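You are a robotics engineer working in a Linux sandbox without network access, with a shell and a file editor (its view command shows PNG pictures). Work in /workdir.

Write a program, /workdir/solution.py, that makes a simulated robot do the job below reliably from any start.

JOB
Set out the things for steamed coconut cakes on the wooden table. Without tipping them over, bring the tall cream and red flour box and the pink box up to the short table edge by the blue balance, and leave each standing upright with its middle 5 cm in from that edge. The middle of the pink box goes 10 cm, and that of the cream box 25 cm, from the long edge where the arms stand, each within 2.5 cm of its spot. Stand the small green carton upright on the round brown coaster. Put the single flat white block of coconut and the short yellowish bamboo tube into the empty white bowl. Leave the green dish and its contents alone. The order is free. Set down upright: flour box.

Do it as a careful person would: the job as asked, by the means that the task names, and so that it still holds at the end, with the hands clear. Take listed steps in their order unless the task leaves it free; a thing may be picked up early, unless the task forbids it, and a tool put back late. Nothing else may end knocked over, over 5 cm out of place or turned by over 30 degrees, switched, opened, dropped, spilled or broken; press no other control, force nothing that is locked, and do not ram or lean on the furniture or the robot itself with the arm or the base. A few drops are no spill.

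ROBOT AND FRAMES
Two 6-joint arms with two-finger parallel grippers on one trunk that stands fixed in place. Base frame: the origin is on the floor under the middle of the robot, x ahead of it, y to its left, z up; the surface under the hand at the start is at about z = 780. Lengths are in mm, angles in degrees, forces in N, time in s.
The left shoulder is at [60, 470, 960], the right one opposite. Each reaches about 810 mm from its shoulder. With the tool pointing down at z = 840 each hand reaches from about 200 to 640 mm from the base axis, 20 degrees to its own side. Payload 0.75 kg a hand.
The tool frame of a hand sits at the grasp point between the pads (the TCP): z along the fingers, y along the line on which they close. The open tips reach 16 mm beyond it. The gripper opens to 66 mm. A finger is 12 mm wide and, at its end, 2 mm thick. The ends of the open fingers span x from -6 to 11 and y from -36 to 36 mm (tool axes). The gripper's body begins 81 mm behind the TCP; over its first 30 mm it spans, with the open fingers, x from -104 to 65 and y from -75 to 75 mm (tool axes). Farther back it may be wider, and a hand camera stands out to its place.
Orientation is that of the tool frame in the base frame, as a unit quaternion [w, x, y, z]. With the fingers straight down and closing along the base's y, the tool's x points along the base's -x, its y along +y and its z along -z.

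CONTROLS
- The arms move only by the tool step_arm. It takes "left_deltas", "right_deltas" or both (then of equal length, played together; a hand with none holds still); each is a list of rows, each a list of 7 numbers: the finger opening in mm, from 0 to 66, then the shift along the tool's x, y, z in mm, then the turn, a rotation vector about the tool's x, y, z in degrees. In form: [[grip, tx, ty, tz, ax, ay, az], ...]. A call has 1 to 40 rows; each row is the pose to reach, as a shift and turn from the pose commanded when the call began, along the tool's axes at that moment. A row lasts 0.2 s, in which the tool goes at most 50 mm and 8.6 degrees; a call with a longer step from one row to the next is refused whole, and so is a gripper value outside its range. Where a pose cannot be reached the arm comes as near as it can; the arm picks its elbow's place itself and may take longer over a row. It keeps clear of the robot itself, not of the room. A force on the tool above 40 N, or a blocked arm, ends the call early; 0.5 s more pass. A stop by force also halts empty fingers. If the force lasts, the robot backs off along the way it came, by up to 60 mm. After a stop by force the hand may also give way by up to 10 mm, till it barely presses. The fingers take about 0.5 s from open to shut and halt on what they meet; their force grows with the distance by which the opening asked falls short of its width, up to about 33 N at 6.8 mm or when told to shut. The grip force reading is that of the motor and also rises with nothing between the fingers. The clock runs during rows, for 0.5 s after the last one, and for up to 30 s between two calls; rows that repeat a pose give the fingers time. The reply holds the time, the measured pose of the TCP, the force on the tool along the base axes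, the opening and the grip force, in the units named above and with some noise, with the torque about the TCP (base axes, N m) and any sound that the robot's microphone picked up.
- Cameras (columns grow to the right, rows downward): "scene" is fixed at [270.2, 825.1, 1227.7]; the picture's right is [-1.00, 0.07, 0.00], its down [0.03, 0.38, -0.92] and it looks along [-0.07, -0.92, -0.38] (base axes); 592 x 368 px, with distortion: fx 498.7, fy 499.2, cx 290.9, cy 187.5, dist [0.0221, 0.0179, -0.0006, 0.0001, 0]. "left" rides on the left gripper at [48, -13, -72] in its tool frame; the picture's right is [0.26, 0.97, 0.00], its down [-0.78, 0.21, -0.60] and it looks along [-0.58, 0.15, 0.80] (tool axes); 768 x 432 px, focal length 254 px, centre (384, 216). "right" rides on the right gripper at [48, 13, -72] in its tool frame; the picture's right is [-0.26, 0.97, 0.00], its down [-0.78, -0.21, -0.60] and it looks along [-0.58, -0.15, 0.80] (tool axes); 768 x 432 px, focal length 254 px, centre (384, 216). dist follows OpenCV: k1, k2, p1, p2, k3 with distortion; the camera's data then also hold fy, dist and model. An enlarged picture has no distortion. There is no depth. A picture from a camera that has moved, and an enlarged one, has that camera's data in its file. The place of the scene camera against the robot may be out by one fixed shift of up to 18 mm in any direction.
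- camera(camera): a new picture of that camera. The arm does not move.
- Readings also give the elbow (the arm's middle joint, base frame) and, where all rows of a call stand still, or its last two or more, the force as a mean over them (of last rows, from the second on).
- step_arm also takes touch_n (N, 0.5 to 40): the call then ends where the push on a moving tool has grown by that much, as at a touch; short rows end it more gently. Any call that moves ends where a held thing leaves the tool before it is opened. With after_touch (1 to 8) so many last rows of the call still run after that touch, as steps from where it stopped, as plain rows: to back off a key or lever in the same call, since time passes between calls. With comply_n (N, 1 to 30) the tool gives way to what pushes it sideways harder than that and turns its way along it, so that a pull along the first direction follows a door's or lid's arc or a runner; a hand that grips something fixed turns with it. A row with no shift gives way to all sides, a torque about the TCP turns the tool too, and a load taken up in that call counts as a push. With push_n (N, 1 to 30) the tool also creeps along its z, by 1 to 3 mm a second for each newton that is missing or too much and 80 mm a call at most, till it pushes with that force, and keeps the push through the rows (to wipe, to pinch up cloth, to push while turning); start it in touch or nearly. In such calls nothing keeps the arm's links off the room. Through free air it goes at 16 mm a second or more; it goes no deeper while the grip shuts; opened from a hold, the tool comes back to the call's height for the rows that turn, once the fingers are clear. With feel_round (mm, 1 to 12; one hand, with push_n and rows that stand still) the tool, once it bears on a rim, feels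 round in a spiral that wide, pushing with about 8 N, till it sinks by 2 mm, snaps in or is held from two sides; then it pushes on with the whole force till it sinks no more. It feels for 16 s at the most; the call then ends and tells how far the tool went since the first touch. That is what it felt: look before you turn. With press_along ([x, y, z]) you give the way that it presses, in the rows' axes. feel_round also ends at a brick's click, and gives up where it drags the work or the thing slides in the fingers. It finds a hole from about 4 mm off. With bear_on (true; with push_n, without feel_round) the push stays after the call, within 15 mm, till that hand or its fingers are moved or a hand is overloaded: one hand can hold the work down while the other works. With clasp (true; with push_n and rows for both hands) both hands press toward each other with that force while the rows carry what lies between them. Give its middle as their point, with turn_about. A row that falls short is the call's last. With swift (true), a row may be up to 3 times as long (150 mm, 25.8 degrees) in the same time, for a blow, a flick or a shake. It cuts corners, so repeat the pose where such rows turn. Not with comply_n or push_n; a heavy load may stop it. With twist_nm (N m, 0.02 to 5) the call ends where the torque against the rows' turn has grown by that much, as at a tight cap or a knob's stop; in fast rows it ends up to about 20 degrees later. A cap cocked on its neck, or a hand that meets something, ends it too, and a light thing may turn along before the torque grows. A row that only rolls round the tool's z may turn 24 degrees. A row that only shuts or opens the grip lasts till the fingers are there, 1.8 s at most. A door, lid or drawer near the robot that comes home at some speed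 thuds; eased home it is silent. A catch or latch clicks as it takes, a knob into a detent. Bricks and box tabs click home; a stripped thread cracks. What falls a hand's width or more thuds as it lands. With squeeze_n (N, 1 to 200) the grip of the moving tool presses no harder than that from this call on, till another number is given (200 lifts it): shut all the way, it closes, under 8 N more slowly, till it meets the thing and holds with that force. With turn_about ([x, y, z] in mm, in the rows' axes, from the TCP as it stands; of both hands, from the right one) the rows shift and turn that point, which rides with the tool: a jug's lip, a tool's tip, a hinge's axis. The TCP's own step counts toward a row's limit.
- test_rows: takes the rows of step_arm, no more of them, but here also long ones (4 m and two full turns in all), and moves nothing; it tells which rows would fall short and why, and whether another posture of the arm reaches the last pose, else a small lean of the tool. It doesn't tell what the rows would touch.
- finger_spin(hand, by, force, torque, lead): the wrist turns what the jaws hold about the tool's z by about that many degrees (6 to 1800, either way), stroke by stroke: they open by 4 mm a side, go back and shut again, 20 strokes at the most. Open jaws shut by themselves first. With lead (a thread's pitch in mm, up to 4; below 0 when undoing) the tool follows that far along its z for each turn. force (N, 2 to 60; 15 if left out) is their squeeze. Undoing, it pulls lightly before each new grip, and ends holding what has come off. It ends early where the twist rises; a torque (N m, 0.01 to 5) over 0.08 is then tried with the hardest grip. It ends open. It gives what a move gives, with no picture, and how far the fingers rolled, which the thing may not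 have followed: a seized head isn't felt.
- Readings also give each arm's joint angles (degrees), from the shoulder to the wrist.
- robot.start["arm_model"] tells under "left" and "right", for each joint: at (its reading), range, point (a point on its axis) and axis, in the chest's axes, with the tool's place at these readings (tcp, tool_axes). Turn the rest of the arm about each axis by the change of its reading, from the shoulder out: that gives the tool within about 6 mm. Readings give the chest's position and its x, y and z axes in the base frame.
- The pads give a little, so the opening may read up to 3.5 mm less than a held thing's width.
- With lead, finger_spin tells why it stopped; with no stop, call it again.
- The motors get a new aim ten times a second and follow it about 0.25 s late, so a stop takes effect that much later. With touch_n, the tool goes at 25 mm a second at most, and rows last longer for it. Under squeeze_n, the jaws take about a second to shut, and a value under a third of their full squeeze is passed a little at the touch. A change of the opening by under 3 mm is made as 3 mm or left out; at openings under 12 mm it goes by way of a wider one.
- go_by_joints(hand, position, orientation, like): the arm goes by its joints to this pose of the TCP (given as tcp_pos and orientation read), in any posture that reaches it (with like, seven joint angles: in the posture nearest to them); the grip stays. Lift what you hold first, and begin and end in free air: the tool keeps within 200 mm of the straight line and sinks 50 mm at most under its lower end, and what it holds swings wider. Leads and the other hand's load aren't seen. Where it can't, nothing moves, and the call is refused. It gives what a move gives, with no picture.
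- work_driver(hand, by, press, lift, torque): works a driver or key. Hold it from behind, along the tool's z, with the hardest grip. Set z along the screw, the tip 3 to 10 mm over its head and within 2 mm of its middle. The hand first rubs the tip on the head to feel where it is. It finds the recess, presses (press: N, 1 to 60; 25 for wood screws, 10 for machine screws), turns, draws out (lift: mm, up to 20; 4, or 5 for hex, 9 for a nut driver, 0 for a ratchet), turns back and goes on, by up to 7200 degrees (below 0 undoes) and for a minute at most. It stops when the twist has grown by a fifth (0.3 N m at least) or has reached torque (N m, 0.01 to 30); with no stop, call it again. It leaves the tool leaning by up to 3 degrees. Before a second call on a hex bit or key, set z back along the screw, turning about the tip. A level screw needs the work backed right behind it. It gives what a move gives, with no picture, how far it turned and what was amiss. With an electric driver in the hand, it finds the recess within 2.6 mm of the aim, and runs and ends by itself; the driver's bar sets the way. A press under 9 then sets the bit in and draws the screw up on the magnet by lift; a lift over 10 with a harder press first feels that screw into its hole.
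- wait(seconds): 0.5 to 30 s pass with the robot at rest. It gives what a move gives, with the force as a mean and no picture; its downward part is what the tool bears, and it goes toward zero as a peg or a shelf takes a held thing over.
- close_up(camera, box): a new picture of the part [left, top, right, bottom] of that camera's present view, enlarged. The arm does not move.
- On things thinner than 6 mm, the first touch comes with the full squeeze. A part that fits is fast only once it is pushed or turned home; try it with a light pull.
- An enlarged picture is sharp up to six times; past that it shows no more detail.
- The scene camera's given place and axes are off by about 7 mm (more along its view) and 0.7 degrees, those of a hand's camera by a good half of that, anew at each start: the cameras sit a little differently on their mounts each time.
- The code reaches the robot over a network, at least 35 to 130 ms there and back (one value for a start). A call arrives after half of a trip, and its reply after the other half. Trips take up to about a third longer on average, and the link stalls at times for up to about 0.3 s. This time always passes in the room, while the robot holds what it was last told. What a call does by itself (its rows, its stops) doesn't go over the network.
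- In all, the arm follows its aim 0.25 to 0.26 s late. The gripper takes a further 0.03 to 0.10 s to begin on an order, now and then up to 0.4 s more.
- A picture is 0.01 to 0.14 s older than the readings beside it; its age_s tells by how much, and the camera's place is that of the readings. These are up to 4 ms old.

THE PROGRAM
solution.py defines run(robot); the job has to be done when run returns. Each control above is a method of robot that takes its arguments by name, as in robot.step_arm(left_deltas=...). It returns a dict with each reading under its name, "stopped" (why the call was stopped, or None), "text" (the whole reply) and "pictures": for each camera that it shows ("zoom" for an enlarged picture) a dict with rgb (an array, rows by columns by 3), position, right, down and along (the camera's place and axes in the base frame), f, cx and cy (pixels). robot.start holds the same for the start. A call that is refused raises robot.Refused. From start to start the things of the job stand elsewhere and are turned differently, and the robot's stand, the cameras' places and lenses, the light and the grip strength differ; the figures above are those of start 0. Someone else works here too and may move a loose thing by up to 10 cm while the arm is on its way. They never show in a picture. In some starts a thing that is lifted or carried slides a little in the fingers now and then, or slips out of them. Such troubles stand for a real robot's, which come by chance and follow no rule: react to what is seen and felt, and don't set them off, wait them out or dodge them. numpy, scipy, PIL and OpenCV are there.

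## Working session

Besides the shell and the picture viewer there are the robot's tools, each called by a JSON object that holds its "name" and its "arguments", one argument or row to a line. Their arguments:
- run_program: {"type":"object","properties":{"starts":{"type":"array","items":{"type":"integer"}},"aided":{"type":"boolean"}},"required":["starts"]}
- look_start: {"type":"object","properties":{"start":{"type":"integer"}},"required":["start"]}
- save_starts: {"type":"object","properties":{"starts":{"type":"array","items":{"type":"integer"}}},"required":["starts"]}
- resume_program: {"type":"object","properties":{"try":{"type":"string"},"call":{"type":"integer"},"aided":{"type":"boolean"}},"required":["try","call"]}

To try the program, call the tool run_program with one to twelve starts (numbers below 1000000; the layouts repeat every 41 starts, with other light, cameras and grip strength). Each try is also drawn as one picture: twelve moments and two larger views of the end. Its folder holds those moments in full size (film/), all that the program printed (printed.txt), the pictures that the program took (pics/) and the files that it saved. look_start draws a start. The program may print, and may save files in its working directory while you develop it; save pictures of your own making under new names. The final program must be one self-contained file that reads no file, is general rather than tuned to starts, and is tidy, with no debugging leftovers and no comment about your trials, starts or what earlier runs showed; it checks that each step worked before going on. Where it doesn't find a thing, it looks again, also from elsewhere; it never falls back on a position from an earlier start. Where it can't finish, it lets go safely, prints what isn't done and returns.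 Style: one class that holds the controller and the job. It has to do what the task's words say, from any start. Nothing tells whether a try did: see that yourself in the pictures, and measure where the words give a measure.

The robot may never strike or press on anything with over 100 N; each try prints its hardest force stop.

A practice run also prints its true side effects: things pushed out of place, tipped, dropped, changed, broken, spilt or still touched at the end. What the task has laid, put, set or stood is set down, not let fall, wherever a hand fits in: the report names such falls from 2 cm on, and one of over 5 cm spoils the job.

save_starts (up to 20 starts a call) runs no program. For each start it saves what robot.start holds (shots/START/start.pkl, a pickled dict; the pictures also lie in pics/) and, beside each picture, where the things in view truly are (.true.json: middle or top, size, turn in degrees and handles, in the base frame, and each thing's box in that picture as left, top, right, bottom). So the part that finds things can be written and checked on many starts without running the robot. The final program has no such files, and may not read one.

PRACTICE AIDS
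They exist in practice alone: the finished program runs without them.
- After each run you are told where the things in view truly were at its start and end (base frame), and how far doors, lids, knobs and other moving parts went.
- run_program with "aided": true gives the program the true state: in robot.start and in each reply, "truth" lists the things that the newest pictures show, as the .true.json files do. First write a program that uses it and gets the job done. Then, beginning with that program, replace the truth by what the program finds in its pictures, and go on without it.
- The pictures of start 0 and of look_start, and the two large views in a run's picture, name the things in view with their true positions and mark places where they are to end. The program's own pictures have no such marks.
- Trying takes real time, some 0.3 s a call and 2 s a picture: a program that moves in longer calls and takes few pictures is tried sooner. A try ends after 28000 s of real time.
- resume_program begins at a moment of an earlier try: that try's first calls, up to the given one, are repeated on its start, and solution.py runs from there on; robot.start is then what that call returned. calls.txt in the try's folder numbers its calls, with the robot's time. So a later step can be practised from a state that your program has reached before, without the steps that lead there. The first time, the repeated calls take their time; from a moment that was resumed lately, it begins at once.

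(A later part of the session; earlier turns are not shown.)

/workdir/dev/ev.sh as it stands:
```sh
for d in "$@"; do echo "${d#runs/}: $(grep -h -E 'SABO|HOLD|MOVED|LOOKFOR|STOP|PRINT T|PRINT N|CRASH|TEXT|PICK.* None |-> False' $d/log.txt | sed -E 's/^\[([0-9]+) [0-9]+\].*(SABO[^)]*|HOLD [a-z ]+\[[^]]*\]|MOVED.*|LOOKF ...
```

{"name": "run_program", "arguments": {
  "starts": [234,240,241,242,243,244,245,246,247,248,249,250]
}}

```text
start 234: the program ran to its end; ended at 266 s after 228 calls; force stops 0; side effects: none; picture: runs/022_start234/film.png
truly, at the start (base frame, mm): jelly powder box middle [287.0, -53.0, 845.0], turned 0.0 degrees; rice flour box middle [494.0, -225.0, 870.0], turned 0.0 degrees; coconut milk carton middle [628.0, 88.0, 835.0], turned -3.0 degrees; coaster middle [423.0, -98.0, 783.0], turned 161.0 degrees; coconut piece middle [312.0, 331.0, 788.0], turned -21.0 degrees; egg bowl middle [395.0, 139.0, 816.0], turned 171.0 degrees; bamboo tube middle [231.0, 107.0, 815.0], turned -60.0 degrees; balance weight plate middle [510.0, -450.0, 861.0], turned to 0.0 degrees (shut 0.0, open 12.0); dumpling middle [450.0, 470.0, 799.0], turned 0.0 degrees
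truly, at the end (base frame, mm): jelly powder box middle [301.0, -249.0, 845.0], turned 0.0 degrees; wooden table top [625.0, 450.0, 780.0], turned 0.0 degrees; rice flour box middle [449.0, -251.0, 870.0], turned 0.0 degrees; coconut milk carton middle [422.0, -99.0, 841.0], turned -32.0 degrees; coaster middle [423.0, -98.0, 783.0], turned 161.0 degrees; coconut piece middle [397.0, 139.0, 803.0], turned -21.0 degrees; egg bowl middle [395.0, 139.0, 816.0], turned 171.0 degrees; bamboo tube middle [396.0, 138.0, 846.0], turned -63.0 degrees; dumpling middle [383.0, 496.0, 801.0], turned -13.0 degrees; balance weight plate middle [510.0, -450.0, 861.0], turned to 0.0 degrees (shut 0.0, open 12.0); dumpling middle [384.0, 564.0, 801.0], turned 85.0 degrees; dumpling tray middle [430.0, 530.0, 796.0], turned 0.0 degrees
truly, parts that move: balance weight plate turns from 0 (shut) to 12 (open) degrees: 0 at the start, 0 to 0 on the way, 0 at the end; balance beam turns from 0 (shut) to 7 (open) degrees: -0 at the start, -0 to -0 on the way, -0 at the end; balance goods pan turns from 0 (shut) to 12 (open) degrees: 0 at the start, 0 to 0 on the way, 0 at the end
All is set out.

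start 240: the program ran to its end; ended at 260 s after 218 calls; force stops 0; side effects: none; picture: runs/022_start240/film.png
truly, at the start (base frame, mm): jelly powder box middle [264.0, -225.0, 845.0], turned 0.0 degrees; wooden table top [625.0, 300.0, 780.0], turned 0.0 degrees; rice flour box middle [506.0, -339.0, 870.0], turned 0.0 degrees; coconut milk carton middle [526.0, -196.0, 835.0], turned 102.0 degrees; coaster middle [382.0, -156.0, 783.0], turned -174.0 degrees; coconut piece middle [405.0, 170.0, 788.0], turned -61.0 degrees; egg bowl middle [440.0, 4.0, 816.0], turned 0.0 degrees; bamboo tube middle [254.0, 48.0, 815.0], turned -58.0 degrees; dumpling middle [390.0, 274.0, 799.0], turned 0.0 degrees; dumpling middle [323.0, 300.0, 801.0], turned -13.0 degrees; dumpling tray middle [370.0, 334.0, 796.0], turned 0.0 degrees; tempeh slice middle [610.0, 88.0, 791.0], turned 0.0 degrees; balance weight plate middle [510.0, -600.0, 861.0], turned to 0.0 degrees (shut 0.0, open 12.0); tempeh slice middle [610.0, 124.0, 791.0], turned 0.0 degrees; dumpling middle [428.0, 334.0, 801.0], turned -22.0 degrees; tempeh dish middle [610.0, 124.0, 795.0], turned 0.0 degrees
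truly, at the end (base frame, mm): jelly powder box middle [301.0, -400.0, 845.0], turned 0.0 degrees; rice flour box middle [450.0, -400.0, 870.0], turned 0.0 degrees; coconut milk carton middle [382.0, -157.0, 841.0], turned 102.0 degrees; coaster middle [382.0, -155.0, 783.0], turned -174.0 degrees; coconut piece middle [441.0, 1.0, 803.0], turned -60.0 degrees; egg bowl middle [440.0, 4.0, 816.0], turned 0.0 degrees; bamboo tube middle [439.0, 3.0, 846.0], turned -60.0 degrees; dumpling tray middle [370.0, 334.0, 796.0], turned 0.0 degrees; dumpling middle [390.0, 274.0, 799.0], turned 0.0 degrees
truly, parts that move: balance weight plate turns from 0 (shut) to 12 (open) degrees: 0 at the start, 0 to 0 on the way, 0 at the end; balance beam turns from 0 (shut) to 7 (open) degrees: -0 at the start, -0 to -0 on the way, -0 at the end; balance goods pan turns from 0 (shut) to 12 (open) degrees: 0 at the start, 0 to 0 on the way, 0 at the end
All is set out.

start 241: the program ran to its end; ended at 249 s after 209 calls; force stops 0; side effects: none; picture: runs/022_start241/film.png
truly, at the start (base frame, mm): jelly powder box middle [348.0, -378.0, 845.0], turned 0.0 degrees; rice flour box middle [515.0, -368.0, 870.0], turned 0.0 degrees; coconut milk carton middle [467.0, -169.0, 835.0], turned -177.0 degrees; coaster middle [365.0, -86.0, 783.0], turned -36.0 degrees; coconut piece middle [292.0, 229.0, 788.0], turned -18.0 degrees; egg bowl middle [440.0, 61.0, 816.0], turned 0.0 degrees; bamboo tube middle [285.0, 43.0, 815.0], turned 72.0 degrees; dumpling middle [390.0, 331.0, 799.0], turned 0.0 degrees; dumpling middle [323.0, 357.0, 801.0], turned -13.0 degrees; tempeh slice middle [610.0, 145.0, 791.0], turned 0.0 degrees; tempeh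 slice middle [610.0, 181.0, 791.0], turned 0.0 degrees
truly, at the end (base frame, mm): jelly powder box middle [300.0, -349.0, 845.0], turned 0.0 degrees; rice flour box middle [447.0, -348.0, 870.0], turned 0.0 degrees; coconut milk carton middle [365.0, -85.0, 841.0], turned -163.0 degrees; coaster middle [365.0, -86.0, 783.0], turned -36.0 degrees; coconut piece middle [444.0, 59.0, 803.0], turned -18.0 degrees; egg bowl middle [440.0, 61.0, 816.0], turned 0.0 degrees; bamboo tube middle [440.0, 59.0, 846.0], turned 62.0 degrees; dumpling tray middle [370.0, 391.0, 796.0], turned 0.0 degrees; balance weight plate middle [510.0, -550.0, 861.0], turned to 0.0 degrees (shut 0.0, open 12.0)
truly, parts that move: balance weight plate turns from 0 (shut) to 12 (open) degrees: 0 at the start, 0 to 0 on the way, 0 at the end; balance beam turns from 0 (shut) to 7 (open) degrees: -0 at the start, -0 to -0 on the way, -0 at the end; balance goods pan turns from 0 (shut) to 12 (open) degrees: 0 at the start, 0 to 0 on the way, 0 at the end
All is set out.

start 242: the program ran to its end; ended at 291 s after 248 calls; force stops 0; side effects: none; picture: runs/022_start242/film.png
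truly, at the start (base frame, mm): jelly powder box middle [260.0, -87.0, 845.0], turned 0.0 degrees; wooden table top [625.0, 400.0, 780.0], turned 0.0 degrees; rice flour box middle [461.0, -250.0, 870.0], turned 0.0 degrees; coconut milk carton middle [569.0, -21.0, 835.0], turned -171.0 degrees; coaster middle [288.0, 7.0, 783.0], turned 74.0 degrees; coconut piece middle [306.0, 224.0, 788.0], turned 158.0 degrees; egg bowl middle [494.0, 150.0, 816.0], turned 0.0 degrees; bamboo tube middle [373.0, 121.0, 815.0], turned -170.0 degrees; tempeh slice middle [664.0, 234.0, 791.0], turned 0.0 degrees; dumpling middle [444.0, 420.0, 799.0], turned 0.0 degrees; balance weight plate middle [510.0, -500.0, 861.0], turned to 0.0 degrees (shut 0.0, open 12.0); dumpling middle [377.0, 446.0, 801.0], turned -13.0 degrees; tempeh slice middle [664.0, 270.0, 791.0], turned 0.0 degrees
truly, at the end (base frame, mm): jelly powder box middle [300.0, -296.0, 845.0], turned 0.0 degrees; wooden table top [625.0, 400.0, 780.0], turned 0.0 degrees; rice flour box middle [448.0, -302.0, 870.0], turned 0.0 degrees; coconut milk carton middle [287.0, 5.0, 841.0], turned -141.0 degrees; coaster middle [288.0, 7.0, 783.0], turned 74.0 degrees; coconut piece middle [494.0, 148.0, 803.0], turned 165.0 degrees; egg bowl middle [494.0, 150.0, 816.0], turned 0.0 degrees; bamboo tube middle [494.0, 149.0, 846.0], turned -179.0 degrees; dumpling middle [377.0, 446.0, 801.0], turned -13.0 degrees; dumpling middle [444.0, 420.0, 799.0], turned 0.0 degrees; dumpling middle [378.0, 514.0, 801.0], turned 85.0 degrees; dumpling tray middle [424.0, 480.0, 796.0], turned 0.0 degrees; balance weight plate middle [510.0, -500.0, 861.0], turned to 0.0 degrees (shut 0.0, open 12.0); dumpling middle [441.0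, 530.0, 799.0], turned -28.0 degrees; dumpling middle [482.0, 480.0, 801.0], turned -22.0 degrees
truly, parts that move: balance weight plate turns from 0 (shut) to 12 (open) degrees: 0 at the start, 0 to 0 on the way, 0 at the end; balance beam turns from 0 (shut) to 7 (open) degrees: -0 at the start, -0 to -0 on the way, -0 at the end; balance goods pan turns from 0 (shut) to 12 (open) degrees: 0 at the start, 0 to 0 on the way, 0 at the end; tea urn tap turns from 0 (shut) to 55 (open) degrees: -0 at the start, -0 to -0 on the way, -0 at the end
Trouble: the carton has slid in the fingers.
Trouble: something has been moved.
All is set out.

start 243: the program ran to its end; ended at 296 s after 245 calls; force stops 0; side effects: none; picture: runs/022_start243/film.png
truly, at the start (base frame, mm): jelly powder box middle [363.0, -264.0, 845.0], turned 0.0 degrees; rice flour box middle [516.0, -201.0, 870.0], turned 0.0 degrees; coconut milk carton middle [539.0, -37.0, 835.0], turned 56.0 degrees; coaster middle [333.0, -93.0, 783.0], turned -93.0 degrees; coconut piece middle [534.0, 261.0, 788.0], turned 83.0 degrees; egg bowl middle [451.0, 101.0, 816.0], turned 168.0 degrees; bamboo tube middle [246.0, 93.0, 815.0], turned -156.0 degrees; dumpling middle [473.0, 370.0, 799.0], turned 0.0 degrees; dumpling middle [406.0, 396.0, 801.0], turned -13.0 degrees; tempeh slice middle [693.0, 184.0, 791.0], turned 0.0 degrees
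truly, at the end (base frame, mm): jelly powder box middle [299.0, -349.0, 845.0], turned 0.0 degrees; rice flour box middle [450.0, -351.0, 870.0], turned 0.0 degrees; coconut milk carton middle [334.0, -92.0, 841.0], turned 56.0 degrees; coaster middle [334.0, -92.0, 783.0], turned -93.0 degrees; coconut piece middle [450.0, 101.0, 803.0], turned 98.0 degrees; egg bowl middle [450.0, 101.0, 816.0], turned 168.0 degrees; bamboo tube middle [450.0, 100.0, 846.0], turned 149.0 degrees; dumpling middle [406.0, 396.0, 801.0], turned -13.0 degrees; dumpling middle [473.0, 370.0, 799.0], turned 0.0 degrees; dumpling tray middle [453.0, 430.0, 796.0], turned 0.0 degrees; balance weight plate middle [510.0, -550.0, 861.0], turned to 0.0 degrees (shut 0.0, open 12.0)
truly, parts that move: balance weight plate turns from 0 (shut) to 12 (open) degrees: 0 at the start, 0 to 0 on the way, 0 at the end; balance beam turns from 0 (shut) to 7 (open) degrees: -0 at the start, -0 to -0 on the way, -0 at the end; balance goods pan turns from 0 (shut) to 12 (open) degrees: 0 at the start, 0 to 0 on the way, 0 at the end
Trouble: the tube has slipped out.
All is set out.

start 244: the program ran to its end; ended at 299 s after 236 calls; force stops 0; side effects: none; picture: runs/022_start244/film.png
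truly, at the start (base frame, mm): jelly powder box middle [251.0, -273.0, 845.0], turned 0.0 degrees; wooden table top [625.0, 300.0, 780.0], turned 0.0 degrees; rice flour box middle [408.0, -306.0, 870.0], turned 0.0 degrees; coconut milk carton middle [548.0, -123.0, 835.0], turned 178.0 degrees; coaster middle [345.0, -99.0, 783.0], turned -18.0 degrees; coconut piece middle [284.0, 184.0, 788.0], turned -63.0 degrees; egg bowl middle [405.0, 50.0, 816.0], turned 0.0 degrees; bamboo tube middle [272.0, 64.0, 815.0], turned 113.0 degrees; balance weight plate middle [510.0, -600.0, 861.0], turned to 0.0 degrees (shut 0.0, open 12.0); tempeh slice middle [575.0, 134.0, 791.0], turned 0.0 degrees; dumpling middle [355.0, 320.0, 799.0], turned 0.0 degrees; tempeh slice middle [575.0, 170.0, 791.0], turned 0.0 degrees; tempeh dish middle [575.0, 170.0, 795.0], turned 0.0 degrees; dumpling middle [288.0, 346.0, 801.0], turned -13.0 degrees; balance beam middle [620.0, -600.0, 832.0], turned to -0.0 degrees (shut 0.0, open 7.0); tempeh slice middle [575.0, 206.0, 791.0], turned 0.0 degrees
truly, at the end (base frame, mm): jelly powder box middle [300.0, -399.0, 845.0], turned 0.0 degrees; wooden table top [625.0, 300.0, 780.0], turned 0.0 degrees; rice flour box middle [451.0, -397.0, 870.0], turned 1.0 degrees; coconut milk carton middle [345.0, -99.0, 841.0], turned -153.0 degrees; coaster middle [345.0, -98.0, 783.0], turned -18.0 degrees; coconut piece middle [403.0, 51.0, 803.0], turned -63.0 degrees; egg bowl middle [405.0, 50.0, 816.0], turned 0.0 degrees; bamboo tube middle [405.0, 50.0, 846.0], turned 90.0 degrees; dumpling middle [288.0, 346.0, 801.0], turned -13.0 degrees; dumpling middle [289.0, 414.0, 801.0], turned 85.0 degrees; dumpling middle [355.0,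 320.0, 799.0], turned 0.0 degrees; dumpling tray middle [335.0, 380.0, 796.0], turned 0.0 degrees; dumpling middle [352.0, 430.0, 799.0], turned -28.0 degrees; dumpling middle [393.0, 380.0, 801.0], turned -22.0 degrees
truly, parts that move: balance weight plate turns from 0 (shut) to 12 (open) degrees: 0 at the start, 0 to 0 on the way, 0 at the end; balance beam turns from 0 (shut) to 7 (open) degrees: -0 at the start, -0 to -0 on the way, -0 at the end; balance goods pan turns from 0 (shut) to 12 (open) degrees: 0 at the start, 0 to 0 on the way, 0 at the end
Trouble: the left arm has stopped: stopped in row 4 (left hand): the held thing left the tool; the commanded pose is now the measured one.
All is set out.

start 245: the program ran to its end; ended at 266 s after 224 calls; force stops 0; side effects: none; picture: runs/022_start245/film.png
truly, at the start (base frame, mm): jelly powder box middle [256.0, -327.0, 845.0], turned 0.0 degrees; rice flour box middle [466.0, -321.0, 870.0], turned 0.0 degrees; coconut milk carton middle [560.0, -143.0, 835.0], turned -122.0 degrees; coaster middle [282.0, -126.0, 783.0], turned -31.0 degrees; coconut piece middle [240.0, 207.0, 788.0], turned -137.0 degrees; egg bowl middle [440.0, 37.0, 816.0], turned 0.0 degrees; bamboo tube middle [315.0, 2.0, 815.0], turned 126.0 degrees; dumpling middle [390.0, 307.0, 799.0], turned 0.0 degrees; dumpling middle [323.0, 333.0, 801.0], turned -13.0 degrees; balance weight plate middle [510.0, -500.0, 861.0], turned to 0.0 degrees (shut 0.0, open 12.0); tempeh slice middle [610.0, 121.0, 791.0], turned 0.0 degrees; tempeh slice middle [610.0, 157.0, 791.0], turned 0.0 degrees; tempeh dish middle [610.0, 157.0, 795.0], turned 0.0 degrees
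truly, at the end (base frame, mm): jelly powder box middle [300.0, -299.0, 845.0], turned 0.0 degrees; wooden table top [625.0, 400.0, 780.0], turned 0.0 degrees; rice flour box middle [450.0, -299.0, 870.0], turned 0.0 degrees; coconut milk carton middle [279.0, -128.0, 841.0], turned -62.0 degrees; coaster middle [282.0, -126.0, 783.0], turned -31.0 degrees; coconut piece middle [439.0, 38.0, 803.0], turned -92.0 degrees; egg bowl middle [439.0, 37.0, 816.0], turned 0.0 degrees; bamboo tube middle [439.0, 38.0, 846.0], turned 126.0 degrees; dumpling middle [323.0, 333.0, 801.0], turned -13.0 degrees; dumpling middle [390.0, 307.0, 799.0], turned 0.0 degrees; dumpling tray middle [370.0, 367.0, 796.0], turned 0.0 degrees; dumpling middle [428.0, 367.0, 801.0], turned -22.0 degrees; balance weight plate middle [510.0, -500.0, 861.0], turned to 0.0 degrees (shut 0.0, open 12.0)
truly, parts that move: balance weight plate turns from 0 (shut) to 12 (open) degrees: 0 at the start, 0 to 0 on the way, 0 at the end; balance beam turns from 0 (shut) to 7 (open) degrees: -0 at the start, -0 to -0 on the way, -0 at the end; balance goods pan turns from 0 (shut) to 12 (open) degrees: 0 at the start, 0 to 0 on the way, 0 at the end
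All is set out.

start 246: the program ran to its end; ended at 269 s after 218 calls; force stops 0; side effects: none; picture: runs/022_start246/film.png
truly, at the start (base frame, mm): jelly powder box middle [407.0, -155.0, 845.0], turned 0.0 degrees; rice flour box middle [555.0, -237.0, 870.0], turned 0.0 degrees; coconut milk carton middle [408.0, -66.0, 835.0], turned 10.0 degrees; coaster middle [284.0, -122.0, 783.0], turned -76.0 degrees; coconut piece middle [245.0, 268.0, 788.0], turned -164.0 degrees; egg bowl middle [369.0, 85.0, 816.0], turned 78.0 degrees; bamboo tube middle [230.0, -26.0, 815.0], turned 12.0 degrees; balance weight plate middle [510.0, -500.0, 861.0], turned to 0.0 degrees (shut 0.0, open 12.0); dumpling middle [390.0, 356.0, 799.0], turned 0.0 degrees; dumpling middle [323.0, 382.0, 801.0], turned -13.0 degrees; tempeh slice middle [610.0, 170.0, 791.0], turned 0.0 degrees; tempeh slice middle [610.0, 206.0, 791.0], turned 0.0 degrees
truly, at the end (base frame, mm): jelly powder box middle [301.0, -299.0, 845.0], turned 0.0 degrees; rice flour box middle [449.0, -300.0, 870.0], turned 0.0 degrees; coconut milk carton middle [284.0, -121.0, 841.0], turned 26.0 degrees; coaster middle [284.0, -122.0, 783.0], turned -76.0 degrees; coconut piece middle [367.0, 86.0, 803.0], turned 166.0 degrees; egg bowl middle [369.0, 85.0, 816.0], turned 78.0 degrees; bamboo tube middle [368.0, 86.0, 846.0], turned 8.0 degrees; dumpling middle [323.0, 382.0, 801.0], turned -13.0 degrees; dumpling middle [324.0, 450.0, 801.0], turned 85.0 degrees; dumpling middle [390.0, 356.0, 799.0], turned 0.0 degrees; dumpling tray middle [370.0, 416.0, 796.0], turned 0.0 degrees; dumpling middle [387.0, 466.0, 799.0], turned -28.0 degrees; dumpling middle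 [428.0, 416.0, 801.0], turned -22.0 degrees; balance weight plate middle [510.0, -500.0, 861.0], turned to 0.0 degrees (shut 0.0, open 12.0)
truly, parts that move: balance weight plate turns from 0 (shut) to 12 (open) degrees: 0 at the start, 0 to 0 on the way, 0 at the end; balance beam turns from 0 (shut) to 7 (open) degrees: -0 at the start, -0 to -0 on the way, -0 at the end; balance goods pan turns from 0 (shut) to 12 (open) degrees: 0 at the start, 0 to 0 on the way, 0 at the end
All is set out.

start 247: the program ran to its end; ended at 265 s after 220 calls; force stops 0; side effects: none; picture: runs/022_start247/film.png
truly, at the start (base frame, mm): jelly powder box middle [279.0, -420.0, 845.0], turned 0.0 degrees; rice flour box middle [472.0, -383.0, 870.0], turned 0.0 degrees; coconut milk carton middle [500.0, -269.0, 835.0], turned -165.0 degrees; coaster middle [354.0, -267.0, 783.0], turned -162.0 degrees; coconut piece middle [248.0, -23.0, 788.0], turned 159.0 degrees; egg bowl middle [391.0, -103.0, 816.0], turned 104.0 degrees; bamboo tube middle [251.0, -85.0, 815.0], turned -2.0 degrees; dumpling middle [390.0, 176.0, 799.0], turned 0.0 degrees; dumpling middle [323.0, 202.0, 801.0], turned -13.0 degrees; dumpling tray middle [370.0, 236.0, 796.0], turned 0.0 degrees; dumpling middle [324.0, 270.0, 801.0], turned 85.0 degrees; dumpling middle [387.0, 286.0, 799.0], turned -28.0 degrees; tempeh slice middle [610.0, -10.0, 791.0], turned 0.0 degrees; tempeh slice middle [610.0, 26.0, 791.0], turned 0.0 degrees; balance weight plate middle [510.0, -600.0, 861.0], turned to 0.0 degrees (shut 0.0, open 12.0); tempeh dish middle [610.0, 26.0, 795.0], turned 0.0 degrees
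truly, at the end (base frame, mm): jelly powder box middle [302.0, -398.0, 845.0], turned 0.0 degrees; wooden table top [625.0, 300.0, 780.0], turned 0.0 degrees; rice flour box middle [451.0, -399.0, 870.0], turned 0.0 degrees; coconut milk carton middle [356.0, -265.0, 841.0], turned -165.0 degrees; coaster middle [355.0, -266.0, 783.0], turned -162.0 degrees; coconut piece middle [392.0, -102.0, 803.0], turned 159.0 degrees; egg bowl middle [391.0, -103.0, 816.0], turned 104.0 degrees; bamboo tube middle [392.0, -103.0, 846.0], turned -3.0 degrees; dumpling middle [324.0, 270.0, 801.0], turned 85.0 degrees; dumpling middle [387.0, 286.0, 799.0], turned -28.0 degrees; dumpling middle [323.0, 202.0, 801.0], turned -13.0 degrees; dumpling tray middle [370.0, 236.0, 796.0], turned 0.0 degrees; dumpling middle [390.0, 176.0, 799.0], turned 0.0 degrees; dumpling middle [428.0, 236.0, 801.0], turned -22.0 degrees
truly, parts that move: balance weight plate turns from 0 (shut) to 12 (open) degrees: 0 at the start, 0 to 0 on the way, 0 at the end; balance beam turns from 0 (shut) to 7 (open) degrees: -0 at the start, -0 to -0 on the way, -0 at the end; balance goods pan turns from 0 (shut) to 12 (open) degrees: 0 at the start, 0 to 0 on the way, 0 at the end
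Trouble: the carton has slid in the fingers.
All is set out.

start 248: the program ran to its end; ended at 242 s after 208 calls; force stops 0; side effects: none; picture: runs/022_start248/film.png
truly, at the start (base frame, mm): jelly powder box middle [318.0, -343.0, 845.0], turned 0.0 degrees; wooden table top [675.0, 350.0, 780.0], turned 0.0 degrees; rice flour box middle [554.0, -344.0, 870.0], turned 0.0 degrees; coconut milk carton middle [581.0, -251.0, 835.0], turned 3.0 degrees; coaster middle [346.0, -223.0, 783.0], turned -105.0 degrees; coconut piece middle [296.0, 107.0, 788.0], turned -143.0 degrees; egg bowl middle [465.0, -51.0, 816.0], turned -89.0 degrees; bamboo tube middle [283.0, -38.0, 815.0], turned -172.0 degrees; dumpling middle [437.0, 347.0, 799.0], turned -28.0 degrees; dumpling middle [374.0, 331.0, 801.0], turned 85.0 degrees; balance weight plate middle [560.0, -550.0, 861.0], turned to 0.0 degrees (shut 0.0, open 12.0); dumpling tray middle [420.0, 297.0, 796.0], turned 0.0 degrees; dumpling middle [478.0, 297.0, 801.0], turned -22.0 degrees; dumpling middle [373.0, 263.0, 801.0], turned -13.0 degrees; bread slice middle [420.0, 680.0, 787.0]; dumpling middle [440.0, 237.0, 799.0], turned 0.0 degrees
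truly, at the end (base frame, mm): jelly powder box middle [349.0, -348.0, 845.0], turned 0.0 degrees; wooden table top [675.0, 350.0, 780.0], turned 0.0 degrees; rice flour box middle [497.0, -350.0, 870.0], turned 0.0 degrees; coconut milk carton middle [346.0, -222.0, 841.0], turned -13.0 degrees; coaster middle [346.0, -223.0, 783.0], turned -105.0 degrees; coconut piece middle [468.0, -51.0, 803.0], turned -144.0 degrees; egg bowl middle [465.0, -52.0, 816.0], turned -89.0 degrees; bamboo tube middle [466.0, -52.0, 846.0], turned 167.0 degrees; dumpling middle [374.0, 331.0, 801.0], turned 85.0 degrees; dumpling middle [373.0, 263.0, 801.0], turned -13.0 degrees; dumpling middle [437.0, 347.0, 799.0], turned -28.0 degrees; dumpling tray middle [420.0, 297.0, 796.0], turned 0.0 degrees; dumpling middle [440.0, 237.0, 799.0], turned 0.0 degrees; dumpling middle [478.0, 297.0, 801.0], turned -22.0 degrees
truly, parts that move: balance weight plate turns from 0 (shut) to 12 (open) degrees: 0 at the start, 0 to 0 on the way, 0 at the end; balance beam turns from 0 (shut) to 7 (open) degrees: -0 at the start, -0 to -0 on the way, -0 at the end; balance goods pan turns from 0 (shut) to 12 (open) degrees: 0 at the start, 0 to 0 on the way, 0 at the end
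All is set out.

start 249: the program ran to its end; ended at 259 s after 227 calls; force stops 0; side effects: none; picture: runs/022_start249/film.png
truly, at the start (base frame, mm): jelly powder box middle [380.0, -328.0, 845.0], turned 0.0 degrees; rice flour box middle [537.0, -164.0, 870.0], turned 0.0 degrees; coconut milk carton middle [631.0, -87.0, 835.0], turned 174.0 degrees; coaster middle [326.0, -126.0, 783.0], turned 85.0 degrees; coconut piece middle [284.0, 225.0, 788.0], turned 61.0 degrees; egg bowl middle [465.0, 70.0, 816.0], turned 90.0 degrees; bamboo tube middle [281.0, 130.0, 815.0], turned 14.0 degrees; dumpling middle [440.0, 352.0, 799.0], turned 0.0 degrees; balance weight plate middle [560.0, -500.0, 861.0], turned to 0.0 degrees (shut 0.0, open 12.0); dumpling middle [373.0, 378.0, 801.0], turned -13.0 degrees; tempeh slice middle [660.0, 166.0, 791.0], turned 0.0 degrees; tempeh slice middle [660.0, 202.0, 791.0], turned 0.0 degrees; tempeh dish middle [660.0, 202.0, 795.0], turned 0.0 degrees; dumpling tray middle [420.0, 412.0, 796.0], turned 0.0 degrees; tempeh slice middle [660.0, 238.0, 791.0], turned 0.0 degrees; dumpling middle [478.0, 412.0, 801.0], turned -22.0 degrees
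truly, at the end (base frame, mm): jelly powder box middle [346.0, -298.0, 845.0], turned 0.0 degrees; rice flour box middle [495.0, -299.0, 870.0], turned 0.0 degrees; coconut milk carton middle [324.0, -126.0, 841.0], turned -156.0 degrees; coaster middle [326.0, -126.0, 783.0], turned 84.0 degrees; coconut piece middle [466.0, 67.0, 803.0], turned 108.0 degrees; egg bowl middle [465.0, 70.0, 816.0], turned 90.0 degrees; bamboo tube middle [466.0, 69.0, 846.0], turned 15.0 degrees; dumpling middle [373.0, 378.0, 801.0], turned -13.0 degrees; dumpling middle [440.0, 352.0, 799.0], turned 0.0 degrees; dumpling tray middle [420.0, 412.0, 796.0], turned 0.0 degrees; balance weight plate middle [560.0, -500.0, 861.0], turned to 0.0 degrees (shut 0.0, open 12.0)
truly, parts that move: balance weight plate turns from 0 (shut) to 12 (open) degrees: 0 at the start, 0 to 0 on the way, 0 at the end; balance beam turns from 0 (shut) to 7 (open) degrees: -0 at the start, -0 to -0 on the way, -0 at the end; balance goods pan turns from 0 (shut) to 12 (open) degrees: 0 at the start, 0 to 0 on the way, 0 at the end
All is set out.

start 250: the program ran to its end; ended at 305 s after 247 calls; force stops 0; side effects: none; picture: runs/022_start250/film.png
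truly, at the start (base frame, mm): jelly powder box middle [323.0, -384.0, 845.0], turned 0.0 degrees; wooden table top [625.0, 300.0, 780.0], turned 0.0 degrees; rice flour box middle [544.0, -419.0, 870.0], turned 0.0 degrees; coconut milk carton middle [517.0, -170.0, 835.0], turned -72.0 degrees; coaster middle [276.0, -218.0, 783.0], turned 28.0 degrees; coconut piece middle [250.0, 41.0, 788.0], turned -163.0 degrees; egg bowl middle [440.0, -43.0, 816.0], turned 0.0 degrees; bamboo tube middle [392.0, -159.0, 815.0], turned 158.0 degrees; dumpling middle [390.0, 227.0, 799.0], turned 0.0 degrees; dumpling middle [323.0, 253.0, 801.0], turned -13.0 degrees; dumpling tray middle [370.0, 287.0, 796.0], turned 0.0 degrees; dumpling middle [428.0, 287.0, 801.0], turned -22.0 degrees; tempeh slice middle [610.0, 41.0, 791.0], turned 0.0 degrees; dumpling middle [324.0, 321.0, 801.0], turned 85.0 degrees; tempeh slice middle [610.0, 77.0, 791.0], turned 0.0 degrees; tempeh dish middle [610.0, 77.0, 795.0], turned 0.0 degrees
truly, at the end (base frame, mm): jelly powder box middle [300.0, -399.0, 845.0], turned 0.0 degrees; wooden table top [625.0, 300.0, 780.0], turned 0.0 degrees; rice flour box middle [447.0, -401.0, 870.0], turned 0.0 degrees; coconut milk carton middle [277.0, -218.0, 841.0], turned -102.0 degrees; coaster middle [276.0, -218.0, 783.0], turned 28.0 degrees; coconut piece middle [431.0, -43.0, 803.0], turned -165.0 degrees; egg bowl middle [440.0, -43.0, 816.0], turned 0.0 degrees; bamboo tube middle [433.0, -48.0, 829.0], turned 179.0 degrees; dumpling middle [324.0, 321.0, 801.0], turned 85.0 degrees; dumpling middle [323.0, 253.0, 801.0], turned -13.0 degrees; dumpling middle [387.0, 337.0, 799.0], turned -28.0 degrees; dumpling tray middle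 [370.0, 287.0, 796.0], turned 0.0 degrees; dumpling middle [390.0, 227.0, 799.0], turned 0.0 degrees; dumpling middle [428.0, 287.0, 801.0], turned -22.0 degrees
truly, parts that move: balance weight plate turns from 0 (shut) to 12 (open) degrees: 0 at the start, 0 to 0 on the way, 0 at the end; balance beam turns from 0 (shut) to 7 (open) degrees: -0 at the start, -0 to -0 on the way, -0 at the end; balance goods pan turns from 0 (shut) to 12 (open) degrees: 0 at the start, 0 to 0 on the way, 0 at the end
Trouble: the tube has slipped out.
All is set out.
```

```bash
cd /workdir && sh dev/ev.sh runs/022_*; for s in 243 244 250; do echo == $s; grep -n -E 'PICK|PRINT|STOP|TEXT|lowered|LOOKFOR|->|inbowl|HOLD' runs/022_start$s/log.txt | cut -c1-220 | tail -22; done
```

```text
022_start234:  0.88 0.96 
022_start240:  0.9 0.96 
022_start241:  0.89 0.95 
022_start242: 42 HOLD pink box [-0.2 -1.5 -1. ];110 HOLD carton [12. 0.1 12.7];110 MOVED ['carton'];110 PRINT Trouble: the carton has slid in the fingers.;164 MOVED ['coconut'];164 PRINT Trouble: something has been moved.;176 HOLD coconut [-3.7 0. 7.1];176 MOVED ['coconut'];229 HOLD tube [-2.3 0. 0.2]; 0.87 0.97 
022_start243: 190 STOP stopped in row 3 (left hand): the held ;190 PRINT Trouble: the tube has slipped out.;194 LOOKFOR tube; 0.87 0.92 
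022_start244: 181 STOP stopped in row 4 (left hand): the held ;181 PRINT Trouble: the left arm has stopped: stopped in row 4 (left hand): the held thing left the tool; the commanded pose is now the measured one.;215 HOLD tube [0.8 0. 2.4]; 0.86 0.84 
022_start245:  0.89 0.95 
022_start246:  0.9 0.95 
022_start247: 97 HOLD carton [ 6.3 0.1 16.4];97 MOVED ['carton'];97 PRINT Trouble: the carton has slid in the fingers.; 0.92 0.94 
022_start248:  0.87 0.95 
022_start249: 107 HOLD carton [ 2.1 -0. -3.8]; 0.89 0.97 
022_start250: 72 HOLD flour box [-2. 0. -1.];124 HOLD carton [ 0.6 -0. 6.5];192 STOP stopped in row 5 (right hand): the held;192 PRINT Trouble: the tube has slipped out.;196 LOOKFOR tube; 0.88 0.95 
== 243
47:[131 152]   grip 51.0 -> 50.9 0.1 [336.2 -91.5 870.6  55.4  26.5]
48:[133 156]   grip 66.0 -> 65.8 0.0 [ 311.3 -128.7  955.4   55.3   26.1]
50:[135 157] PICK coconut left [534.8 261.6 800.3 -97.6   5. ] -> [453.5 103.2 815.5 -82.6   5. ] bowl w40.0 c11
55:[151 180]   grip 0 -> 39.6 9.2 [537.4 260.7 798.3 -97.2   5. ]
60:[172 202]   lowered [ 0.9 -0.3 -0.5 -0.1  0.3] [6.6, -5.3, 6.2]
61:[173 203]   grip 56.0 -> 55.4 0.1 [455.6 103.2 812.5 -82.7   5.2]
62:[175 206]   grip 66.0 -> 65.8 0.1 [454.3 112.7 908.  -82.7   5.2]
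64:[177 207]   inbowl coconut [1.0, 0.87]
65:[177 207] PICK tube left [248.2  94.6 837.2 -60.    5. ] -> [453.6 103.  868.  -60.    5. ] bowl w40.0 c5
69:[189 225]   grip 0 -> 39.8 8.9 [249.3  97.2 834.1 -60.3   4.7]
70:[190 227] STOP stopped in row 3 (left hand): the held thing left the tool; the commanded pose is now the measured one
71:[190 227] PRINT Trouble: the tube has slipped out.
72:[192 231]   grip 66.0 -> 66.0 0.0 [247.6 103.2 934.4 -61.    4.5]
74:[194 232] LOOKFOR tube
76:[197 237]   -> True [252.9  91.8 815. ] 
77:[197 237] PICK tube left [252.6  92.4 837.  -60.    5. ] -> [453.3 103.2 868.  -60.    5. ] bowl w40.0 c5
82:[212 260]   grip 0 -> 40.3 9.3 [251.3  92.5 835.1 -59.9   5. ]
88:[236 282]   lowered [ 1.1 -0.7 -1.1  0.1  0.4] [-2.5, 2.1, 6.3]
89:[237 283]   grip 56.0 -> 56.4 0.0 [451.8 102.6 862.8 -60.    5.2]
90:[239 287]   grip 66.0 -> 66.0 0.1 [445.4 113.  974.2 -59.9   5.1]
92:[241 288]   inbowl tube [1.0, 0.92]
94:[245 296] PRINT All is set out.
== 244
46:[128 159]   grip 66.0 -> 65.9 0.1 [ 301.6 -120.3  949.    27.5   30.6]
48:[130 160] PICK coconut left [286.3 186.7 800.3 -63.2   5. ] -> [408.   53.1 815.5 -63.2   5. ] bowl w40.0 c10
52:[143 182]   grip 0 -> 39.6 9.1 [286.4 186.4 798.2 -63.3   4.9]
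57:[163 204]   lowered [-0.6  0.1  2.2  0.1 -0.1] [-8.9, 10.9, 0.6]
58:[164 205]   grip 56.0 -> 56.2 0.0 [406.1  54.8 816.1 -63.2   4.6]
59:[166 209]   grip 66.0 -> 65.9 0.0 [402.8  61.5 916.2 -63.    5.2]
61:[168 210]   inbowl coconut [1.0, 0.86]
62:[168 210] PICK tube left [274.4  66.9 837.2 -30.    5. ] -> [407.3  53.  868.  -30.    5. ] bowl w40.0 c5
65:[177 226]   grip 0 -> 40.0 9.1 [275.5  67.9 835.1 -30.1   4.9]
67:[181 232] STOP stopped in row 4 (left hand): the held thing left the tool; the commanded pose is now the measured one
68:[181 232] PRINT Trouble: the left arm has stopped: stopped in row 4 (left hand): the held thing left the tool; the commanded pose is now the measured one.
69:[192 242]   lowered [  0.9  -0.3 -13.1  -0.    0.4] [-0.3, -2.2, 6.0]
70:[193 243]   grip 56.0 -> 55.8 0.0 [281.6  61.4 818.9 -25.4   4.5]
71:[195 246]   grip 66.0 -> 65.9 0.1 [275.6  67.4 893.2 -25.3   3.9]
73:[197 247] PICK tube left [279.   60.7 836.9 -30.   10. ] -> [407.   53.3 867.9 -30.   10. ] bowl w40.0 c6
76:[206 262]   grip 0 -> 34.9 9.8 [280.8  63.1 833.9 -29.7   9.7]
79:[215 273]   HOLD tube [0.8 0.  2.4] [-0.  1. -0.]
82:[226 284]   lowered [ 0.8 -0.2  0.6 -0.   0.6] [10.6, -14.2, 7.5]
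83:[227 285]   grip 56.0 -> 55.8 0.0 [407.   54.7 867.1 -30.1  10.9]
84:[229 289]   grip 66.0 -> 65.9 0.1 [385.9  66.2 983.  -30.   11.2]
86:[231 290]   inbowl tube [1.0, 0.84]
88:[236 299] PRINT All is set out.
== 250
50:[134 159]   grip 51.0 -> 50.8 0.0 [ 274.5 -220.7  874.    78.4    1.5]
51:[136 162]   grip 66.0 -> 65.8 0.1 [ 274.6 -224.   964.2   78.6    1.4]
53:[138 163] PICK coconut right [247.5  40.5 800.2  16.8   5. ] -> [438.2 -42.7 815.5  16.8   5. ] bowl w40.0 c11
57:[150 182]   grip 0 -> 39.6 9.5 [249.4  40.1 798.9  16.2   5.1]
63:[174 206]   lowered [ 1.   2.  -1.  -0.3  0.5] [6.0, 8.0, 6.6]
64:[175 208]   grip 56.0 -> 55.6 0.0 [438.5 -41.5 812.9  16.6   5.4]
65:[177 211]   grip 66.0 -> 65.6 0.0 [430.7 -43.1 911.5  16.4   5.9]
67:[179 212]   inbowl coconut [1.0, 0.88]
68:[179 212] PICK tube right [ 390.5 -160.1  837.2   45.    10. ] -> [437.9 -43.9 867.9  45.   10. ] bowl w40.0 c5
71:[188 229]   grip 0 -> 35.2 9.7 [ 391.7 -160.8  835.8   44.4   10.3]
73:[192 235] STOP stopped in row 5 (right hand): the held thing left the tool; the commanded pose is now the measured one
74:[192 235] PRINT Trouble: the tube has slipped out.
75:[194 238]   grip 66.0 -> 66.0 0.0 [ 402.5 -170.9 1011.3   37.7   11.7]
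77:[196 240] LOOKFOR tube
79:[199 243]   -> True [ 425.9 -219.1  800. ] 
80:[199 243] PICK tube right [ 426.  -219.8  800.5  105.     5. ] -> [439.1 -43.5 831.5  90.    5. ] bowl w40.0 c7
85:[214 267]   grip 0 -> 37.2 8.9 [ 425.6 -222.4  797.5  105.     5.1]
91:[238 292]   lowered [-0.6  0.1 -0.6  0.1 -0. ] [-15.8, -20.0, 2.5]
92:[239 294]   grip 56.0 -> 55.8 0.0 [438.9 -43.4 828.1  90.    4.7]
93:[241 297]   grip 66.0 -> 66.0 0.0 [437.2 -54.8 950.5  90.3   4.8]
95:[243 299]   inbowl tube [1.0, 0.95]
97:[247 305] PRINT All is set out.
```

View /workdir/runs/022_start250/film.png

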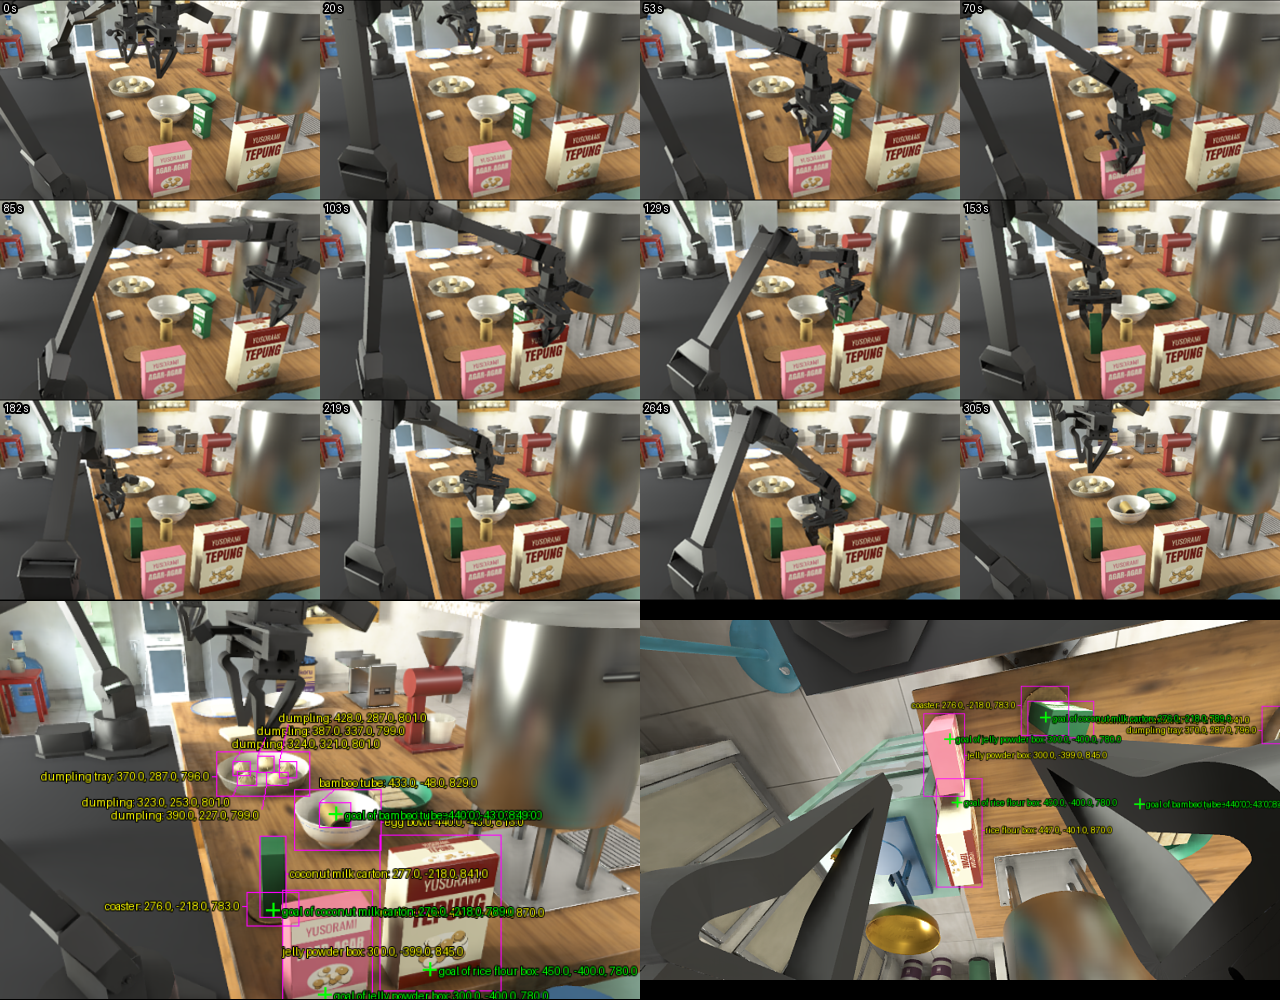

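```bash
cd /workdir && cat dev/tape.py | head -30; python3 dev/tape.py runs/022_start243 left 186 192; python3 dev/tape.py runs/022_start244 left 175 184; python3 dev/tape.py runs/022_start250 right 186 194
```

```text
import sys; sys.path.insert(0,'dev')
from h import *
S=load(sorted(glob.glob('src/*.py')))
def replay(run,side):
    st=int(run.split('start')[1]); start=pickle.load(open(run+'/start.pkl','rb'))
    model=start['arm_model'][side]; pts=np.array(model['point']+[model['tcp']])+start['chest position']
    arm=S.Record(shoulder=pts[1],links=S.norm(np.diff(pts[1::2],axis=0)))
    def rd(o):
        w,x,y,z=o[side+'_orientation']; return np.array(o[side+'_tcp_pos']),S.Rotation.from_quat([x,y,z,w]).as_matrix()
    P,R=rd(start); out=[]
    for i,(k,kw,o) in enumerate(pickle.load(open(run+'/tape.pkl','rb')),1):
        if k=='camera': continue
        rows=kw.get(side+'_deltas')
        if rows:
            r=np.array(rows[-1]); P,R=P+R@r[1:4],R@S.turned(r[4:])
        p,a=rd(o)
        if rows and (o['stopped'] or 'out of reach' in o['text']): P,R=p,a
        out.append(S.Record(i=i,k=k,n=len(rows or []),P=P,p=p,cj=S.inverse(arm,P,R)[0],j=S.inverse(arm,p,a)[0],o=o,kw=kw))
    return out
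if __name__=='__main__':
    np.set_printoptions(precision=2); side=sys.argv[2]; last=None
    for e in replay(sys.argv[1],side):
        if int(sys.argv[3])<=e.i<=int(sys.argv[4]): print(e.i,e.k[:4],e.n,'p',e.p.round(1),'cmd-p',(e.P-e.p).round(1),'dcmd',e.cj-last.cj,'lag',e.cj-e.j,np.round(e.o[side+'_force']))
        last=e
187 step 3 p [248.2  97.5 854.6] cmd-p [-0.7  3.3 -9.4] dcmd [ 0.1   2.31  0.96 -0.03 -3.45  0.47] lag [ 0.25  1.1   0.31 -0.33 -0.26  0.74] [ 2. -3.  6.]
188 step 3 p [249.4  96.8 834.8] cmd-p [-1.   3.3 -9.6] dcmd [ 0.05  2.54  0.45  0.14 -2.73  0.22] lag [ 0.18  1.1   0.38 -0.28 -0.47  0.58] [ 2. -3.  6.]
189 step 2 p [249.7  98.2 831.4] cmd-p [-1.3  1.9 -6.2] dcmd [0. 0. 0. 0. 0. 0.] lag [-0.01  0.79  0.11 -0.11 -0.06  0.05] [ 0. -3.  6.]
190 step 3 p [251.3  98.3 855.4] cmd-p [0. 0. 0.] dcmd [ 0.16 -3.42 -1.33  0.12  3.71  0.64] lag [0. 0. 0. 0. 0. 0.] [ 5. -9.  5.]
191 step 7 p [248.7 104.8 929.8] cmd-p [ 1.3 -2.5 12.5] dcmd [ 0.06 -8.77 -5.28 -0.26 12.72  0.6 ] lag [ 0.17 -1.41 -0.47 -0.38  0.05  0.55] [ 1.  0. -9.]
192 step 2 p [249.2 104.4 932.2] cmd-p [ 0.8 -2.1 10.1] dcmd [0. 0. 0. 0. 0. 0.] lag [ 0.08 -1.31 -0.12 -0.26 -0.33  0.4 ] [ -0.   2. -10.]
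175 step 3 p [274.5  69.3 856.4] cmd-p [-0.5  3.4 -7.7] dcmd [ 0.48  2.15  0.94 -0.18 -3.07  0.69] lag [ 0.2   0.81  0.27 -0.17  0.01  0.43] [ 1. -3.  6.]
176 step 3 p [276.2  68.3 837.8] cmd-p [-0.9  4.  -8.3] dcmd [ 0.1   2.04  0.74  0.22 -2.85  0.05] lag [ 0.16  0.79  0.45 -0.07 -0.2   0.2 ] [ 2. -3.  5.]
177 step 2 p [276.7  69.3 835.3] cmd-p [-1.4  3.  -5.8] dcmd [0. 0. 0. 0. 0. 0.] lag [ 0.04  0.64  0.15 -0.08  0.25  0.12] [ 2. -5.  5.]
178 step 3 p [276.6  70.6 858.8] cmd-p [ 2.5 -3.9 13.1] dcmd [ 0.14 -4.37 -1.77 -0.25  3.58  0.39] lag [ 0.15 -1.3  -0.6  -0.26  0.32  0.11] [-2.  2. -9.]
179 wait 0 p [276.8  70.2 860.1] cmd-p [ 2.3 -3.5 11.8] dcmd [0. 0. 0. 0. 0. 0.] lag [ 0.12 -1.21 -0.48 -0.16  0.19  0.02] [ 0. -1. -9.]
181 step 5 p [283.4  60.9 911.9] cmd-p [0. 0. 0.] dcmd [-0.12 -0.51 -7.51  0.34 10.09 -4.46] lag [0. 0. 0. 0. 0. 0.] [-1.  3. -0.]
182 step 5 p [281.9  61.  858.5] cmd-p [ 1.   2.4 -7.8] dcmd [ 0.23  4.86  4.61 -0.09 -8.65 -0.41] lag [ 0.26  1.01 -0.07 -0.04  0.05  0.05] [ 2. -4.  5.]
183 step 1 p [282.8  59.8 856.8] cmd-p [  1.3   3.6 -11.2] dcmd [ 0.08  0.58  0.1   0.16 -0.64  0.08] lag [ 0.35  1.41 -0.06 -0.03  0.06  0.24] [-2.  2.  9.]
184 step 1 p [283.3  60.3 853.5] cmd-p [  1.    3.9 -12.2] dcmd [ 0.09  0.5   0.06 -0.05 -0.21  0.23] lag [ 0.28  1.47  0.05  0.13 -0.06 -0.04] [-4.  2. 10.]
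186 step 3 p [ 387.6 -162.3  856.1] cmd-p [ 0.1 -1.4 -5. ] dcmd [-0.25  2.99  0.08  0.2  -3.19 -0.13] lag [-0.25  0.4   0.48  0.34 -0.86  0.01] [-2. -1.  5.]
187 step 3 p [ 391.3 -159.7  835.5] cmd-p [-0.2 -1.  -4.2] dcmd [-0.09  2.72  0.02  0.2  -2.98  0.17] lag [-0.08  0.31  0.48  0.01 -0.86 -0.03] [-3. -1.  6.]
188 step 2 p [ 392.4 -159.4  834.7] cmd-p [-1.3 -1.3 -3.4] dcmd [0. 0. 0. 0. 0. 0.] lag [ 0.04  0.25  0.33 -0.15 -0.25  0.09] [-0.  0.  4.]
189 step 3 p [ 393.4 -160.   857.6] cmd-p [ 3.1  4.8 17.1] dcmd [ 0.21 -4.61 -1.81 -0.51  3.59  0.41] lag [ 0.17 -1.95 -0.27  0.01 -0.21  0.02] [-1. -1. -9.]
190 wait 0 p [ 393.6 -159.8  857.9] cmd-p [ 2.9  4.6 16.8] dcmd [0. 0. 0. 0. 0. 0.] lag [ 0.17 -1.96 -0.18  0.01 -0.29  0.02] [-0. -0. -9.]
192 step 5 p [ 417.2 -160.8  930.2] cmd-p [0. 0. 0.] dcmd [-1.76 -1.27 -9.99 -1.07 13.41  5.8 ] lag [0. 0. 0. 0. 0. 0.] [6. 6. 4.]
193 step 7 p [ 403.7 -170.5 1008.3] cmd-p [ 0.8  2.4 16.5] dcmd [ 0.4  -8.01 -6.51  0.15 12.06 -0.28] lag [ 0.19 -0.94 -1.64 -0.05  0.99  0.14] [-0. -1. -9.]
194 step 2 p [ 403.9 -169.9 1010.2] cmd-p [ 0.6  1.8 14.6] dcmd [0. 0. 0. 0. 0. 0.] lag [ 0.11 -0.85 -1.42  0.04  0.91  0.09] [ 6.  5. -5.]
```

```bash
cd /workdir && for d in runs/01[5-9]_* runs/02*; do r=$(grep -h -E 'slipped out|held thing left the tool; the commanded pose is now the measured one\.$|slid in' $d/log.txt | sed -E 's/^\[([0-9]+) ([0-9]+)\] PRINT Trouble: (.{30}).*/\1 \3/' | tr '\n' ';'); [ -n "$r" ] && echo "$d $r"; done; ls runs | sed 's/_.*//' | uniq -c | tail -12
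```

```text
runs/015_start30 [143 174] PRINT Trouble: the coconut has slipped out.;
runs/016_start128 205 the right arm has stopped: sto;
runs/016_start161 [152 183] PRINT Trouble: the coconut has slipped out.;153 the left arm has stopped: stop;[231 278] PRINT Trouble: the tube has slipped out.;
runs/016_start163 [205 262] PRINT Trouble: the tube has slipped out.;
runs/017_start10 [215 258] PRINT Trouble: the tube has slipped out.;
runs/017_start11 [194 241] PRINT Trouble: the tube has slipped out.;
runs/017_start13 [193 238] PRINT Trouble: the tube has slipped out.;
runs/017_start16 [214 266] PRINT Trouble: the tube has slipped out.;
runs/017_start19 [204 250] PRINT Trouble: the tube has slipped out.;
runs/017_start2 [159 195] PRINT Trouble: the coconut has slipped out.;
runs/017_start24 [159 188] PRINT Trouble: the coconut has slipped out.;
runs/017_start6 [200 246] PRINT Trouble: the tube has slipped out.;
runs/017_start7 [160 200] PRINT Trouble: the coconut has slipped out.;
runs/017_start9 [184 243] PRINT Trouble: the tube has slipped out.;
runs/018_start12 [163 203] PRINT Trouble: the coconut has slipped out.;
runs/018_start14 [159 195] PRINT Trouble: the coconut has slipped out.;
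runs/018_start22 [177 219] PRINT Trouble: the coconut has slipped out.;
runs/018_start24 [168 196] PRINT Trouble: the coconut has slipped out.;
runs/018_start28 [163 196] PRINT Trouble: the coconut has slipped out.;
runs/018_start3 [164 200] PRINT Trouble: the coconut has slipped out.;
runs/018_start30 [163 196] PRINT Trouble: the coconut has slipped out.;
runs/018_start7 [159 200] PRINT Trouble: the coconut has slipped out.;
runs/019_start206 97 the carton has slid in the fin;
runs/019_start215 203 the left arm has stopped: stop;
runs/019_start216 41 the pink box has slid in the f;
runs/020_start223 119 the carton has slid in the fin;
runs/021_start229 [154 189] PRINT Trouble: the coconut has slipped out.;
runs/021_start234 [296 349] PRINT Trouble: the coconut has slipped out.;
runs/021_start236 [197 246] PRINT Trouble: the tube has slipped out.;
runs/022_start242 110 the carton has slid in the fin;
runs/022_start243 [190 227] PRINT Trouble: the tube has slipped out.;
runs/022_start244 181 the left arm has stopped: stop;
runs/022_start247 97 the carton has slid in the fin;
runs/022_start250 [192 235] PRINT Trouble: the tube has slipped out.;
      1 011
      1 012
     10 013
     10 014
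     12 015
     12 016
     10 017
      8 018
     12 019
     12 020
     12 021
     12 022
```

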